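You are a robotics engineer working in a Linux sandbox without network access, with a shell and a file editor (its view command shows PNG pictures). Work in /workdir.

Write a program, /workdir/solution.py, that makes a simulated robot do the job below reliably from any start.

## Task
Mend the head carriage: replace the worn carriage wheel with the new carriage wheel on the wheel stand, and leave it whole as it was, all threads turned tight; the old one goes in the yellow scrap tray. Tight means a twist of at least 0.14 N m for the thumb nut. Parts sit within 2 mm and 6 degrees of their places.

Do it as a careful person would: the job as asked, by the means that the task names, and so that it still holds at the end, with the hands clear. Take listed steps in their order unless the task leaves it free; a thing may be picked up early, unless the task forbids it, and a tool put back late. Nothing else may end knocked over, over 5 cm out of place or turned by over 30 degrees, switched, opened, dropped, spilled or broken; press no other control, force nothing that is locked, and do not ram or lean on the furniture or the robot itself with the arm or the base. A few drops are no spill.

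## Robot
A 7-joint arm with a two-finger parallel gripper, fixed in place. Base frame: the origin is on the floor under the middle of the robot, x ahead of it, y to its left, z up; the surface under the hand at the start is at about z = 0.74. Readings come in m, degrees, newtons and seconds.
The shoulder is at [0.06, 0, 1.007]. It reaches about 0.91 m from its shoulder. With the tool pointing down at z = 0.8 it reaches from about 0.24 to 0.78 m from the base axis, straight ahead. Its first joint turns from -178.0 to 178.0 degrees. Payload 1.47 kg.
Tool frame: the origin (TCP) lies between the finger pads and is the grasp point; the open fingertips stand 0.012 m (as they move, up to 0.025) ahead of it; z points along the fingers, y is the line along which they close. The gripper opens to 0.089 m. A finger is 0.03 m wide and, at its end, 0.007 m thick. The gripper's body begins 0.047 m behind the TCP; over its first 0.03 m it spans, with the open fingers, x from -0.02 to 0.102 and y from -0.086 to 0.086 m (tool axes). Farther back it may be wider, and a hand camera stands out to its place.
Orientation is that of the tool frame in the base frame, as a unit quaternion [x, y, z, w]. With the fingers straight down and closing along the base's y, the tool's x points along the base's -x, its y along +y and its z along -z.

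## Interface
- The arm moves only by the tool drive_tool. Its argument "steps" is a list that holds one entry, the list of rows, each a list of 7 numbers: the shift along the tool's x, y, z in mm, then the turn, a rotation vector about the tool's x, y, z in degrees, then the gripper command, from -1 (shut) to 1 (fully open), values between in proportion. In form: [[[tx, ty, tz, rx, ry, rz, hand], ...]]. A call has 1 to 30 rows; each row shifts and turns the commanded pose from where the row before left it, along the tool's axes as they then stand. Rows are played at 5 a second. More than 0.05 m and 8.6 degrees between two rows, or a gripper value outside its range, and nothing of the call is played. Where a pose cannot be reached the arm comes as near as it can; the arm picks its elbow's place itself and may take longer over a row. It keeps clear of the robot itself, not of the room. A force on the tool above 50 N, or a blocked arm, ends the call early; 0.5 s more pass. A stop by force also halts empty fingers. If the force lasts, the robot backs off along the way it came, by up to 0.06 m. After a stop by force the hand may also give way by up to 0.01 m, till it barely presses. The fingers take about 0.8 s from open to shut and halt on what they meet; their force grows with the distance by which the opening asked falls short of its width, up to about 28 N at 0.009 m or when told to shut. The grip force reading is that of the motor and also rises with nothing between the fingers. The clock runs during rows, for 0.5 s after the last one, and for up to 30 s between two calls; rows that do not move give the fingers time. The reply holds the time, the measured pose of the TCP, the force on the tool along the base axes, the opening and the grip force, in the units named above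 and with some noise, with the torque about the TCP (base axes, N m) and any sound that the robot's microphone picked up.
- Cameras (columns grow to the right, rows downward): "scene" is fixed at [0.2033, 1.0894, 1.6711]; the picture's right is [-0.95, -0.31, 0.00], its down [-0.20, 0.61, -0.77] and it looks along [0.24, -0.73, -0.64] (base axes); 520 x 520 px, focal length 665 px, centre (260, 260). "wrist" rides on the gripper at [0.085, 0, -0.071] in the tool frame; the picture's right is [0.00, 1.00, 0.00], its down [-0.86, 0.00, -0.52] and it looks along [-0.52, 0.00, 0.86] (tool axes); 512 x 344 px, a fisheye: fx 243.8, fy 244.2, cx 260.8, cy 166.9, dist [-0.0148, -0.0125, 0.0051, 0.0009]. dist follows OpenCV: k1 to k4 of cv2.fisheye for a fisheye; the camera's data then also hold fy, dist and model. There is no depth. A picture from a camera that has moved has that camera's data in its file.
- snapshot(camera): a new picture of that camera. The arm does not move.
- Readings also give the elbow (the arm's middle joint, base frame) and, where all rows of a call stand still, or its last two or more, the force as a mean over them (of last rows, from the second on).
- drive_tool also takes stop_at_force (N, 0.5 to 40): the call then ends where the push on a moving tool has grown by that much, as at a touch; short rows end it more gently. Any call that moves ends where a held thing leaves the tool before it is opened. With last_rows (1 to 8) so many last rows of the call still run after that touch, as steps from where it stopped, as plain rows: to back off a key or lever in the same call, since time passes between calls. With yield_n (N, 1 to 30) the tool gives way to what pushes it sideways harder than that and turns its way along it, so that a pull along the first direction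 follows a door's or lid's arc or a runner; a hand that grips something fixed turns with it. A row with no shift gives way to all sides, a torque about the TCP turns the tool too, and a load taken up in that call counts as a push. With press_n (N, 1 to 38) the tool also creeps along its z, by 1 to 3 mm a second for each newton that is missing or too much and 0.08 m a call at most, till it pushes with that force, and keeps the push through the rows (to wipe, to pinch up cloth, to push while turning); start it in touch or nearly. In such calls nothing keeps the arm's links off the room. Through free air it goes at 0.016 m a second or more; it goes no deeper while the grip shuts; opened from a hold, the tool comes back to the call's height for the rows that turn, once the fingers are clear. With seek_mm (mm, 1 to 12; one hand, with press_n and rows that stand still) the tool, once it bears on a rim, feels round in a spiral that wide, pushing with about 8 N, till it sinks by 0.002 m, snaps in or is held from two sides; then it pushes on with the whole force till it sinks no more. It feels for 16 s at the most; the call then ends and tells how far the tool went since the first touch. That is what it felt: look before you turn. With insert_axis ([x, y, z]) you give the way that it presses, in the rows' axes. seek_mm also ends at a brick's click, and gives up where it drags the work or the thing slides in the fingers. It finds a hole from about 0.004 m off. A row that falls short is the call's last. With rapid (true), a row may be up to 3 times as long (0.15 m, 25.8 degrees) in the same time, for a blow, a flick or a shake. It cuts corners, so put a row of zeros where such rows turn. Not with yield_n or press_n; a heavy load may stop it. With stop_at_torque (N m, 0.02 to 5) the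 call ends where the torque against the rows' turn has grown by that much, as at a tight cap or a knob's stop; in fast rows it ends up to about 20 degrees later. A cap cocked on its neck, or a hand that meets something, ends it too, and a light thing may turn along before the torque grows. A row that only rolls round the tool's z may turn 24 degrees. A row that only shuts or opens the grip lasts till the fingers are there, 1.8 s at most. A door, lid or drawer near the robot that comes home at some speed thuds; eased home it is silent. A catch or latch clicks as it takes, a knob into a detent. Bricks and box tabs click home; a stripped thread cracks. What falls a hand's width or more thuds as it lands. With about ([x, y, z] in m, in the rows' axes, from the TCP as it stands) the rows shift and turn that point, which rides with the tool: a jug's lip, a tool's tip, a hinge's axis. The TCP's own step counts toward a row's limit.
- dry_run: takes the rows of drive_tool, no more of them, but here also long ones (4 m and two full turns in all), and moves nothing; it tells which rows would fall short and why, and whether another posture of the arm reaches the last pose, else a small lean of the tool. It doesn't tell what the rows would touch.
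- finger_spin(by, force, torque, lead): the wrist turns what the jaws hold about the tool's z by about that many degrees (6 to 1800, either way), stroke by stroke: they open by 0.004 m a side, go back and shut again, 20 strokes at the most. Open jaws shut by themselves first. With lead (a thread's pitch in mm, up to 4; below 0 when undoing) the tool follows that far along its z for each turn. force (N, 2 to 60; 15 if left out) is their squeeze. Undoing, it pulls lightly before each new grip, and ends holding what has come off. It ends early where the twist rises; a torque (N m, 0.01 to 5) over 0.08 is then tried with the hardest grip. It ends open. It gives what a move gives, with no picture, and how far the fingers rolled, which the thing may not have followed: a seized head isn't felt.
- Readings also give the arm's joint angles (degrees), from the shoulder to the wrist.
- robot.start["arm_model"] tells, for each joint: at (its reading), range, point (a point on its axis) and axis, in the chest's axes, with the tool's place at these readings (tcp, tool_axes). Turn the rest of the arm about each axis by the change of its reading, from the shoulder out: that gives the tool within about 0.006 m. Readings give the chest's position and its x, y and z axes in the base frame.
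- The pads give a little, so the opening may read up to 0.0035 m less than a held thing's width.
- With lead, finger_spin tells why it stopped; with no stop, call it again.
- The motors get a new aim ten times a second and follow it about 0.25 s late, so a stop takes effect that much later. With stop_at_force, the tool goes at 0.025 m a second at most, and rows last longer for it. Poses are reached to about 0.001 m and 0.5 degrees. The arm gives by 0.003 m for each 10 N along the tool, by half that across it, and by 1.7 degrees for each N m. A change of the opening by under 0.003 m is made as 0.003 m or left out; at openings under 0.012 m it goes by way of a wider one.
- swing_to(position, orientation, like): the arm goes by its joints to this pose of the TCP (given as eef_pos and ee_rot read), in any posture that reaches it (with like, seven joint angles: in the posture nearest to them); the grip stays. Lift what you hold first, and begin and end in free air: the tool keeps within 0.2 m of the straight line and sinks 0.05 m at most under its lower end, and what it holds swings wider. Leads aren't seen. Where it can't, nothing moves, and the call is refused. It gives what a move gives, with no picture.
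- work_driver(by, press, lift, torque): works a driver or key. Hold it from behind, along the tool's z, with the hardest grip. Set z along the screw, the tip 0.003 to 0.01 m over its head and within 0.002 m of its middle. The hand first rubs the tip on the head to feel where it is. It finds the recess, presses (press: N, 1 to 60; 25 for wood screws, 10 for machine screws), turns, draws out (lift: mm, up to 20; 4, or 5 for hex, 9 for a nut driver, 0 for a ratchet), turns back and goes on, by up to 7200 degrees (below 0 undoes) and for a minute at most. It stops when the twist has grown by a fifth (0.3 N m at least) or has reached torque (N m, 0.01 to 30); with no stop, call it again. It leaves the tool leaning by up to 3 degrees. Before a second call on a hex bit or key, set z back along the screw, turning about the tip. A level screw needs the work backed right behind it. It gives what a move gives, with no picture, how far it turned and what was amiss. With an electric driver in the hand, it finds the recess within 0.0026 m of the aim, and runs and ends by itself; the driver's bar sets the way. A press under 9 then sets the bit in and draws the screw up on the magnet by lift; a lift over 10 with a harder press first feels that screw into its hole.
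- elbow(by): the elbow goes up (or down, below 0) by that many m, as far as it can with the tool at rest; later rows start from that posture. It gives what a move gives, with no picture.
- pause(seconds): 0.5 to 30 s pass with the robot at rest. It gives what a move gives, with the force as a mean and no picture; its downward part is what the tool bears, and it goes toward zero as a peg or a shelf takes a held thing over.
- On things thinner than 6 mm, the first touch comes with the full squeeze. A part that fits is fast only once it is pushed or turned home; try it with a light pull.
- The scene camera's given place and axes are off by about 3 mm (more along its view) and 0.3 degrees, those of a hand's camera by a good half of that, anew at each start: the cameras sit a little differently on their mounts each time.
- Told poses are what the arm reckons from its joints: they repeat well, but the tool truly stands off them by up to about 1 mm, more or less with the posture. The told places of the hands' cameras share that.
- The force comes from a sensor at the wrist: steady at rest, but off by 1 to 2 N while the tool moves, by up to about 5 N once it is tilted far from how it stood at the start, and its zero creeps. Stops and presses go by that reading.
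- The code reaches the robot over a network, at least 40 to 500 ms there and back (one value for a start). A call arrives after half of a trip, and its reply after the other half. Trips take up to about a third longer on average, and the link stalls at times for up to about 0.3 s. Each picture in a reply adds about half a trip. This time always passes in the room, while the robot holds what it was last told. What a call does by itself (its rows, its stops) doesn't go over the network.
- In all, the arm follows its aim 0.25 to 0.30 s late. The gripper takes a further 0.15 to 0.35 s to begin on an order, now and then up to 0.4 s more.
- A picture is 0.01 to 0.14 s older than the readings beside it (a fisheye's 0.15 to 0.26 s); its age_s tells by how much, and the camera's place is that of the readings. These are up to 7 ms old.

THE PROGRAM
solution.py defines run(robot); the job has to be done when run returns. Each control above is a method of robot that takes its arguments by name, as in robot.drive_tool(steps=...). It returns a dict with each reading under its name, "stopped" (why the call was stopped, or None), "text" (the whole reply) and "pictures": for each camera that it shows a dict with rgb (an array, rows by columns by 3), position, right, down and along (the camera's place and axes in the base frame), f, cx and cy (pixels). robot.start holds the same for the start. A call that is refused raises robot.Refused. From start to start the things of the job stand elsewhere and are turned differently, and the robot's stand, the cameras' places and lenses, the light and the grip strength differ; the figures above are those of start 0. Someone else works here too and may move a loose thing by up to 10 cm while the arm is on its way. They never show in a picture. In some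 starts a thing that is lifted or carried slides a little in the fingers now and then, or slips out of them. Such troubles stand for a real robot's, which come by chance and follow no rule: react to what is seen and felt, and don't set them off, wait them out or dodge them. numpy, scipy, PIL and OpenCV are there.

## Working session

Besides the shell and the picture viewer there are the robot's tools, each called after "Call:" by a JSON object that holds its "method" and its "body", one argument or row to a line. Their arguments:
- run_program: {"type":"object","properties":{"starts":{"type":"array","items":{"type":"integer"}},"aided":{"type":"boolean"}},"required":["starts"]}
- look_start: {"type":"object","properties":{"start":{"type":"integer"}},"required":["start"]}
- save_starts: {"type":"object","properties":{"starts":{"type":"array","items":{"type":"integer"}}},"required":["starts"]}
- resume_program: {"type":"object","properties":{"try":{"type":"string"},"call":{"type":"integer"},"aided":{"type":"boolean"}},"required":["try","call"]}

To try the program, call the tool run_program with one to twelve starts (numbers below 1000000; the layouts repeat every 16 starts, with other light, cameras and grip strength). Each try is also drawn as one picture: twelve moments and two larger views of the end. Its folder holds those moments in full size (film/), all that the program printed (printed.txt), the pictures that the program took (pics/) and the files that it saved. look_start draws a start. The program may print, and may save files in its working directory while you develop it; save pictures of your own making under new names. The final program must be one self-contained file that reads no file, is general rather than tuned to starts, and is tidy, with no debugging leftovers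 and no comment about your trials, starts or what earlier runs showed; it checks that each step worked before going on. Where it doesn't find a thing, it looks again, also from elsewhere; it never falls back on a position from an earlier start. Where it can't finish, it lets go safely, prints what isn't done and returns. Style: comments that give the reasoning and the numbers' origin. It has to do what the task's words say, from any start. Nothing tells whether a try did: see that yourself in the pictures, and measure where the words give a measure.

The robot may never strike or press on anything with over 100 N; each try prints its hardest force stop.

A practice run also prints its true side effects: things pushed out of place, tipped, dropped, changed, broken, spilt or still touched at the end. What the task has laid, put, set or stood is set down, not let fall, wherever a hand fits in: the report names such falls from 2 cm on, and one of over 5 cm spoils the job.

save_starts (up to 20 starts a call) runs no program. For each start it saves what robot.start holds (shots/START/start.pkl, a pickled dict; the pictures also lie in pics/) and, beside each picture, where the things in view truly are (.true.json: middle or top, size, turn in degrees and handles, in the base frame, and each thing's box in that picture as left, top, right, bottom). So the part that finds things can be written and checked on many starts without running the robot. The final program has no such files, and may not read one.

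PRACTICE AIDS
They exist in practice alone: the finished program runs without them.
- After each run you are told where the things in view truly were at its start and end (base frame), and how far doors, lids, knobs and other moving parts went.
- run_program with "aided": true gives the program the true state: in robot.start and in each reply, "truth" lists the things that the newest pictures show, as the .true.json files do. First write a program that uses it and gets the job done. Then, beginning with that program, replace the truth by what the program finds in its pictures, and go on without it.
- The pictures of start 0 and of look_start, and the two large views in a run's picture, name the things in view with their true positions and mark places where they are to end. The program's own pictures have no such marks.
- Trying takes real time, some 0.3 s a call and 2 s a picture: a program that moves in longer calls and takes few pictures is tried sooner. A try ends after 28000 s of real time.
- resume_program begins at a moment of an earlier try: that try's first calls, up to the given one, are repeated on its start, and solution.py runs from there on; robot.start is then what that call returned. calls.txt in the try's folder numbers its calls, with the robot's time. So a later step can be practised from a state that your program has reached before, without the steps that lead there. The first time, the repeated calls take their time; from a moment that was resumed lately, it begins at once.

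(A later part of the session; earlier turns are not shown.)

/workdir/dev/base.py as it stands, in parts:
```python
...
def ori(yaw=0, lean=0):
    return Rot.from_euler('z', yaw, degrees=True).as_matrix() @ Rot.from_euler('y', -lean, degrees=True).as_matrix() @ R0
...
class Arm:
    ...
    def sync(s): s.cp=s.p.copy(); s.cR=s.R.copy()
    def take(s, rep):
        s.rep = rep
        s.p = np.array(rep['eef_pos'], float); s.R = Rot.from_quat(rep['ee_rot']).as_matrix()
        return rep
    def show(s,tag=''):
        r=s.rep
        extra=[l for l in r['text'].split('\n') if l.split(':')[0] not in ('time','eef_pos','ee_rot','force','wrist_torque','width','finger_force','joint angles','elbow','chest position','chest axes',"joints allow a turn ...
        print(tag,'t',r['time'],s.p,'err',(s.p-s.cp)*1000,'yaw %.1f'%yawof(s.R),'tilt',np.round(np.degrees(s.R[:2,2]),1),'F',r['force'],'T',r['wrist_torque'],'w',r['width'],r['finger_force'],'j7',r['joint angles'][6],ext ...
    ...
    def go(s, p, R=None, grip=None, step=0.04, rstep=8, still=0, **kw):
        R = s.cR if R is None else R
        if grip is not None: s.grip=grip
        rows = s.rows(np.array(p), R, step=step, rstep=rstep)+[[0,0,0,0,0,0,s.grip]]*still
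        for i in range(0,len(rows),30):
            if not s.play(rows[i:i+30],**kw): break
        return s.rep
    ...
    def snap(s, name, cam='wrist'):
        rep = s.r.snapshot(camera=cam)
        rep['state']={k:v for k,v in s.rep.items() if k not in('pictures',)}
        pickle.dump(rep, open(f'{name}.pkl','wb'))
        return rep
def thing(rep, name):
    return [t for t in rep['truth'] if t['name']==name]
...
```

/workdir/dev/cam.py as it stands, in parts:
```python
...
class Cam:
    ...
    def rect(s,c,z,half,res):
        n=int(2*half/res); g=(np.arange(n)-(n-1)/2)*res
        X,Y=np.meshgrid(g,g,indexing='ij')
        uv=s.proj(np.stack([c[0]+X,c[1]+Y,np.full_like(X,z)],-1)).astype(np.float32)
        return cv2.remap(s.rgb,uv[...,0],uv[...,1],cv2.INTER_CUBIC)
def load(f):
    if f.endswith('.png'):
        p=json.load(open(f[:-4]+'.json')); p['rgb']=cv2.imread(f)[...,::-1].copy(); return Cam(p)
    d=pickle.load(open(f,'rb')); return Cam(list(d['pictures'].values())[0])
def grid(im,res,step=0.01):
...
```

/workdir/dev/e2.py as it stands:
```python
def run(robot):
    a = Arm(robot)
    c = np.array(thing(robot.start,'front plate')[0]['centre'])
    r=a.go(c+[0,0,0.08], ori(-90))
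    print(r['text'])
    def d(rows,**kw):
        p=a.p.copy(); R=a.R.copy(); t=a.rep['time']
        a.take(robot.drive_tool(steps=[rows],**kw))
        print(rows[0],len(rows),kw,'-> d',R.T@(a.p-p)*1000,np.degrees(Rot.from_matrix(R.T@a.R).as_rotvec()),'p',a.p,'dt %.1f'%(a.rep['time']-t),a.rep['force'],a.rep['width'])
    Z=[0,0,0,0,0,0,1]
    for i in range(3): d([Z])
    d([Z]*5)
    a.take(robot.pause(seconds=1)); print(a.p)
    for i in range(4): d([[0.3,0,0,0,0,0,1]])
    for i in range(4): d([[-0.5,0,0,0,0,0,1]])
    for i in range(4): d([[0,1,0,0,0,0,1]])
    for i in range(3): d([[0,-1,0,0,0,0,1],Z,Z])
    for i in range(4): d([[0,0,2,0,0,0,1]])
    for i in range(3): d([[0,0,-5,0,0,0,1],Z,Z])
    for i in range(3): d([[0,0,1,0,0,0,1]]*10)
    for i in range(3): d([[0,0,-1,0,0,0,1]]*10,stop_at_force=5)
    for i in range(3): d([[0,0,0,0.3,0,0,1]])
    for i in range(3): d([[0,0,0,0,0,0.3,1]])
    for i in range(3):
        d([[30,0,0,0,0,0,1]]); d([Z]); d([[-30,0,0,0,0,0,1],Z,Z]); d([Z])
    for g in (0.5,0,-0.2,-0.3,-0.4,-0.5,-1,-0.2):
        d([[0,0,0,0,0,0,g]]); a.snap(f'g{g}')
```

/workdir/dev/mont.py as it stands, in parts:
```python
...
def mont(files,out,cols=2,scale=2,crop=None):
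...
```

View /workdir/tmp/m.png

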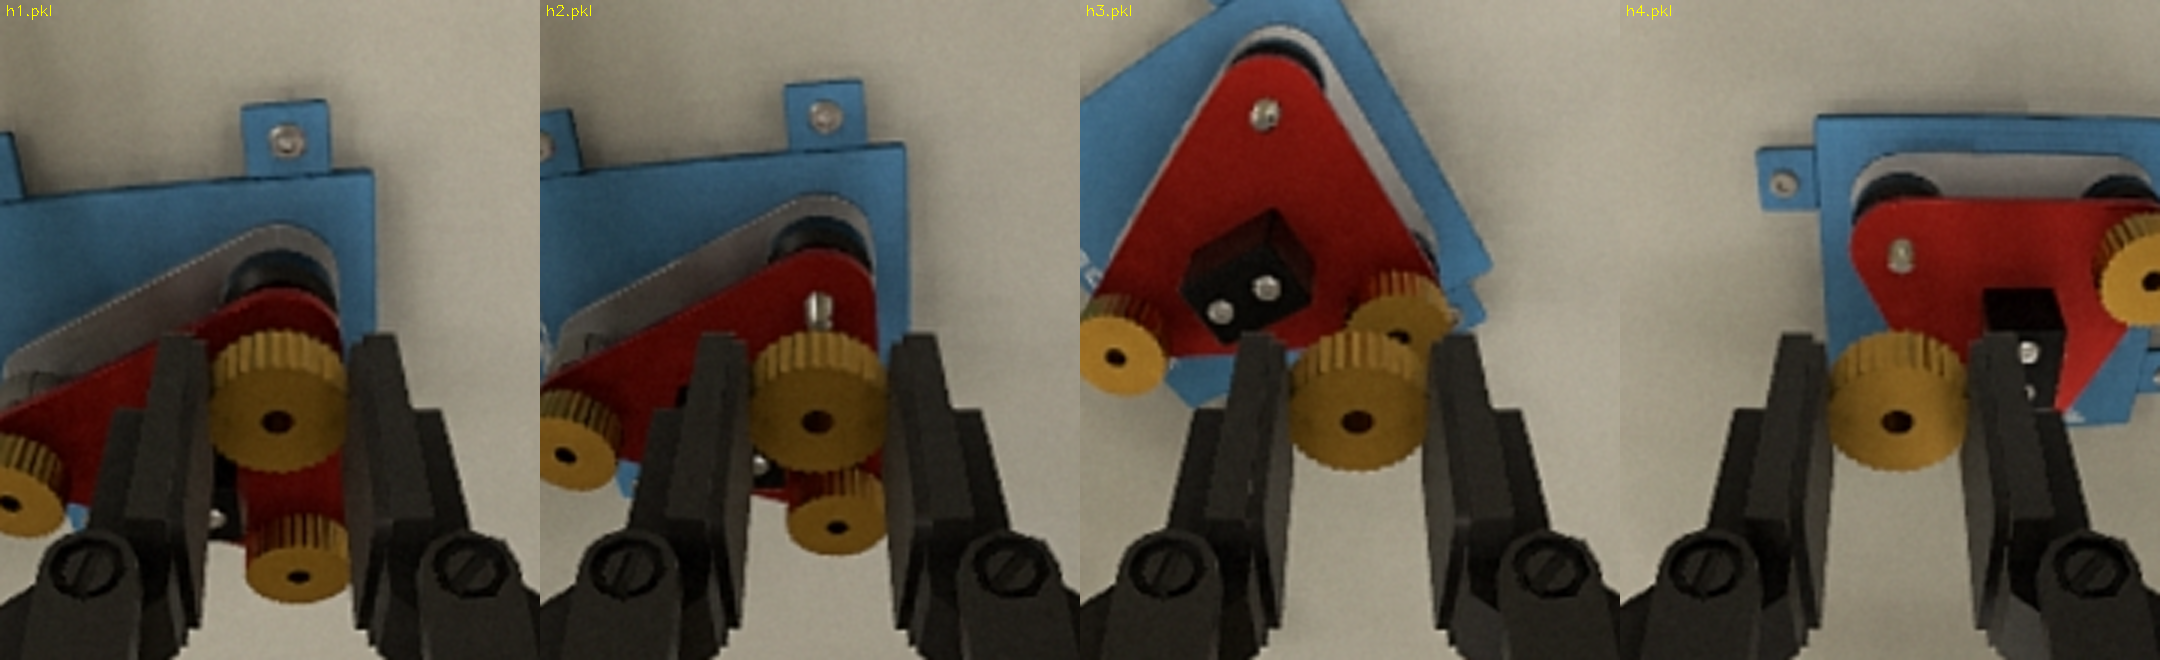

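```bash
cd /workdir; cat > tmp/a.py <<'E'
import sys; sys.path.insert(0,'dev')
from cam import *; from mont import mont
ims=[]
for s in range(16):
    d=pickle.load(open(f'shots/{s}/start.pkl','rb'))
    c=[t['centre'] for t in json.load(open(f'shots/{s}/pics/000_scene.true.json'))['things'] if t['name']=='front plate'][0]
    m=Cam(d['pictures']['scene']).rect(c,0.74,0.38,0.0015)
    m=grid(m,0.0015,0.1)[...,::-1].copy(); cv2.putText(m,f'{s} {c[:2]}',(5,20),0,0.6,(0,0,255),2); ims.append(m)
mont(ims,'tmp/m.png',4,1)
E
python3 tmp/a.py
cat > dev/e6.py <<'E'
def run(robot):
    T0=time.time(); print('abs',T0)
    a = Arm(robot)
    c = np.array(thing(robot.start,'front plate')[0]['centre'])
    def swing(p,R):
        j1=np.degrees(np.arctan2(p[1],p[0]-0.06))
        a.take(robot.swing_to(position=[float(x) for x in p],orientation=[float(x) for x in Rot.from_matrix(R).as_quat()],like=[float(j1),10,0,110,0,60,0])); a.sync(); a.show('swing'); print(a.rep['joint angles'])
    swing([c[0]-0.1,c[1],0.98],ori(180,-25))
    r=a.snap('o0')
    n=c+[0.01,0,0]
    for i,yaw in enumerate((180,110,250)):
        R=ori(yaw)
        a.go([*(n-0.035*R[:,0])[:2],0.85],R,still=1); a.sync(); print(a.rep['joint angles']); r=a.snap(f'c{i}')
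    a.go([n[0]-0.03,n[1],0.86],ori(180))
    st=thing(robot.start,'wheel stand') or thing(r,'wheel stand')
    st=[t for t in thing(robot.start,'carriage wheel') if t['centre'][2]<0.758]
    p=np.array(st[0]['centre']); R=ori(180)
    a.go([*(p-0.045*R[:,0])[:2],0.83],R,still=1); a.sync(); a.snap('w0')
    p=np.array(thing(robot.start,'yellow scrap tray')[0]['top'])
    a.go([*(p-0.045*R[:,0])[:2],0.86],R,still=1); a.sync(); a.snap('t0')
    print('real',time.time()-T0, time.time())
E
cat dev/base.py dev/e6.py > solution.py
```

```text
(no output)
```

View /workdir/tmp/m.png

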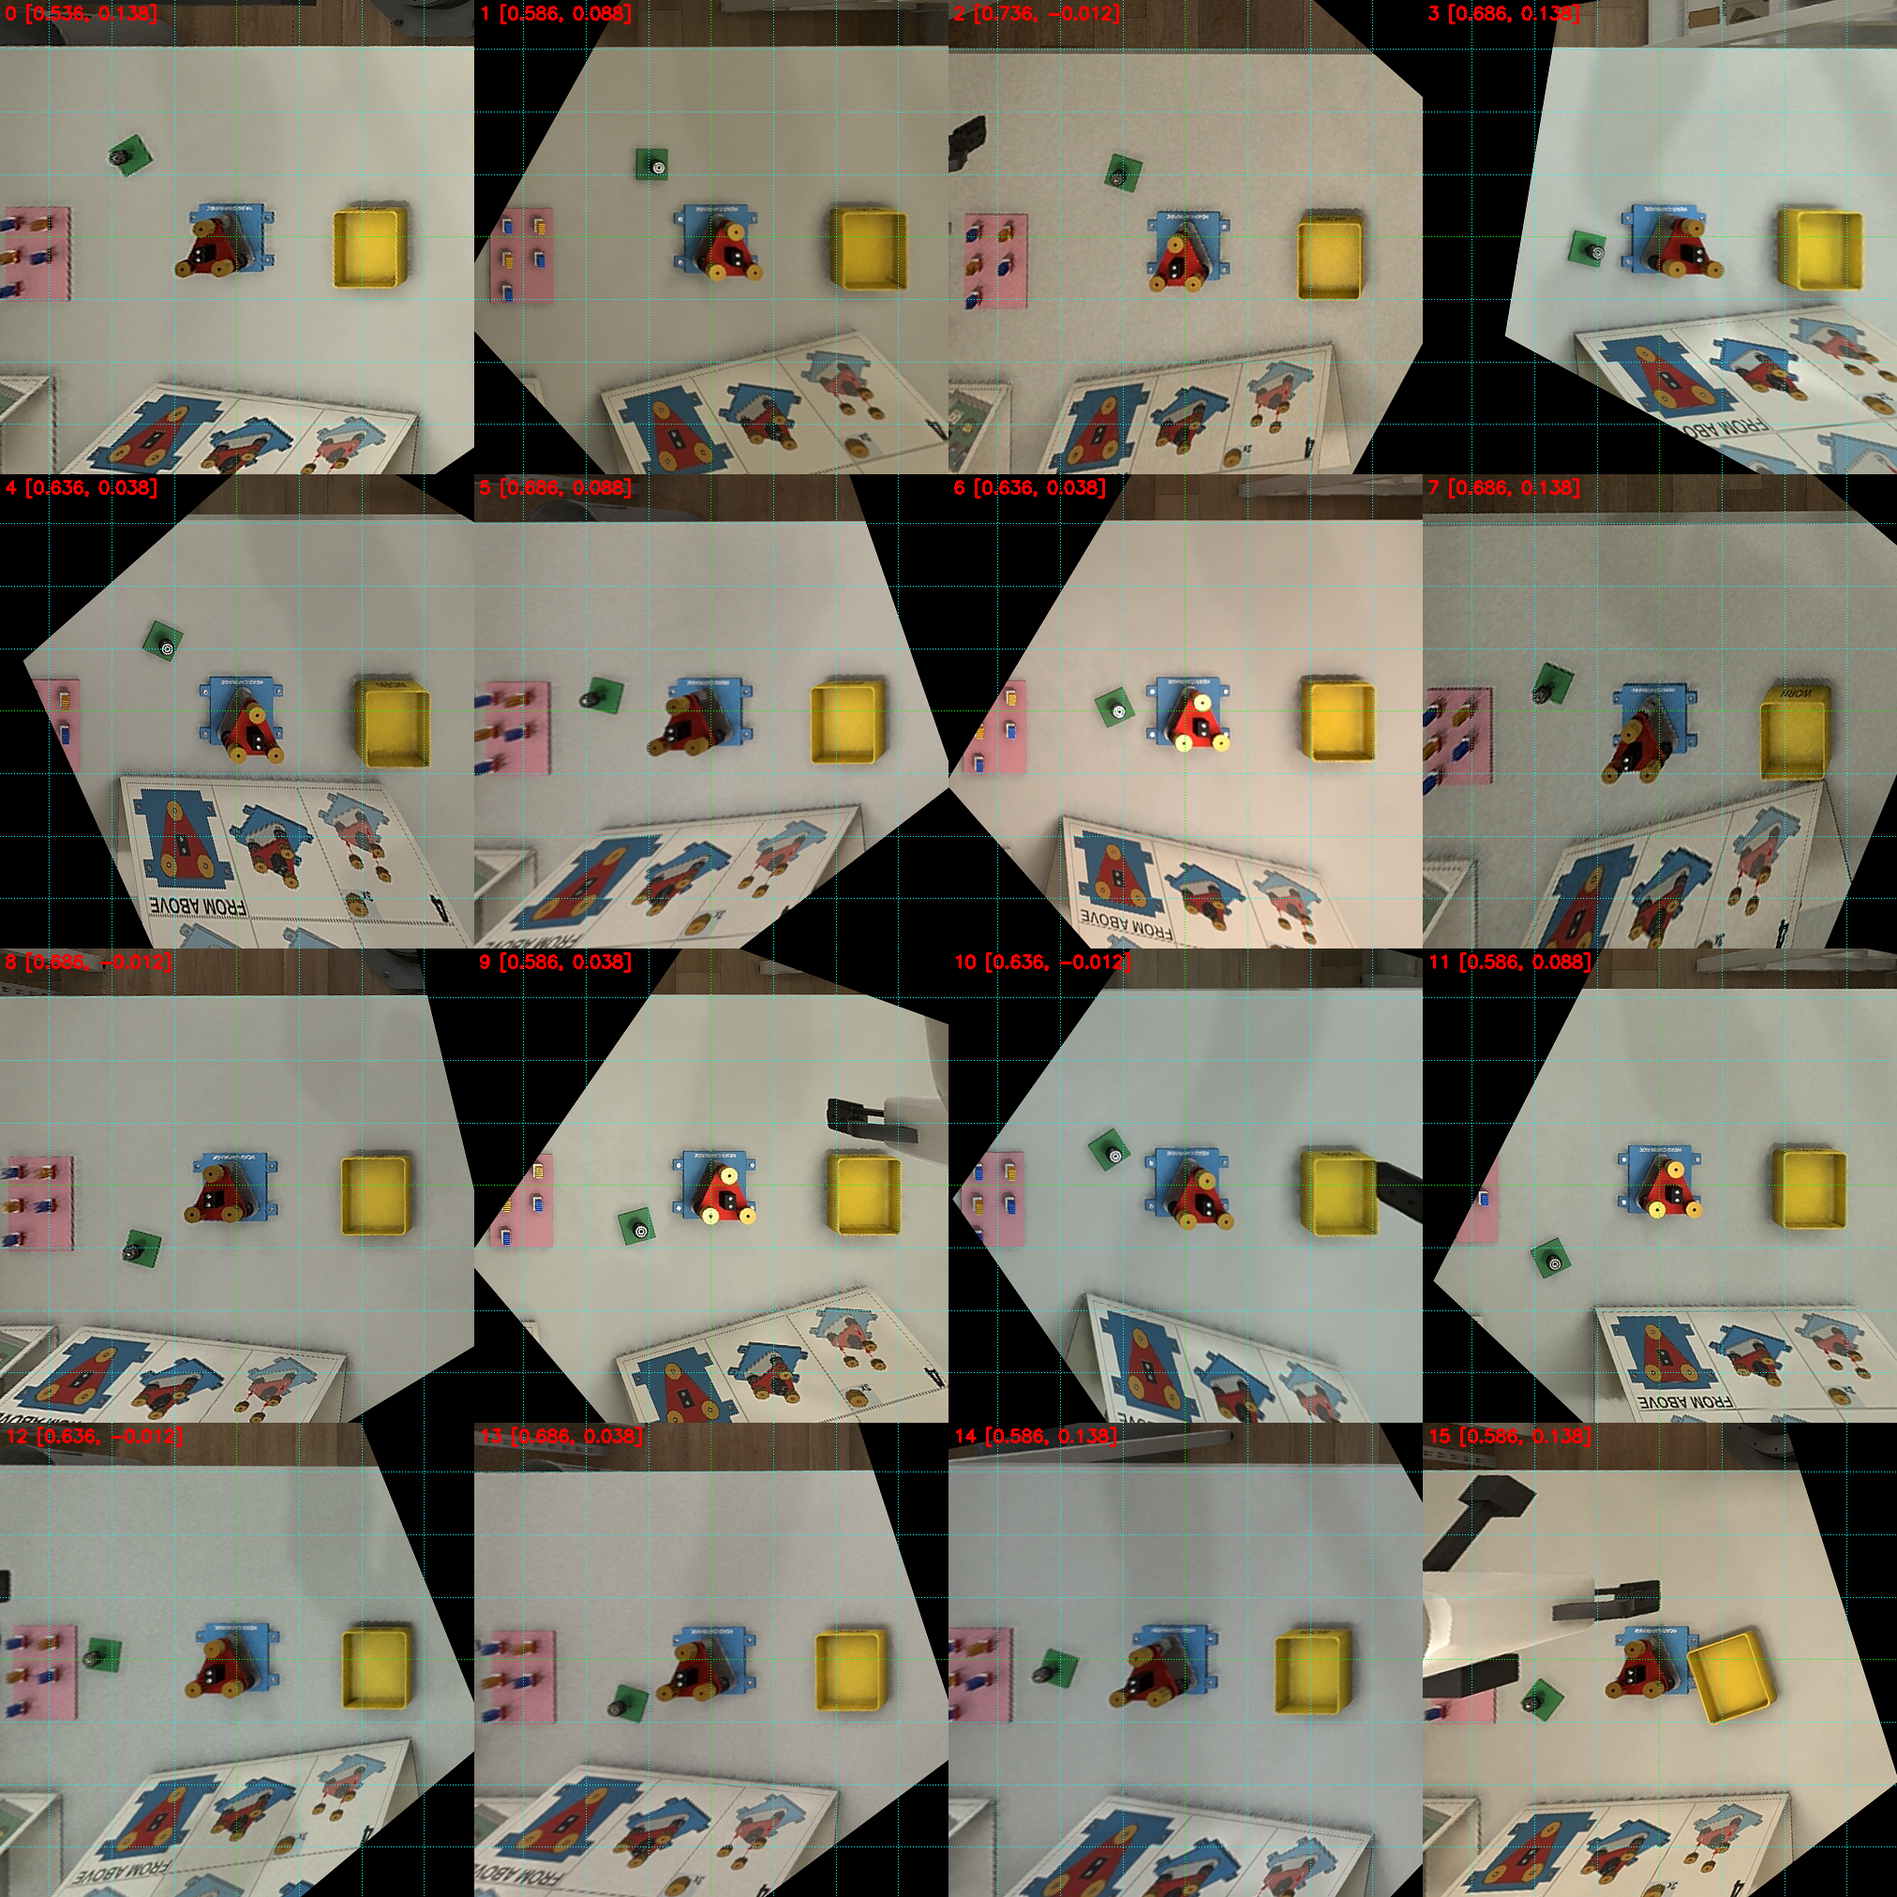

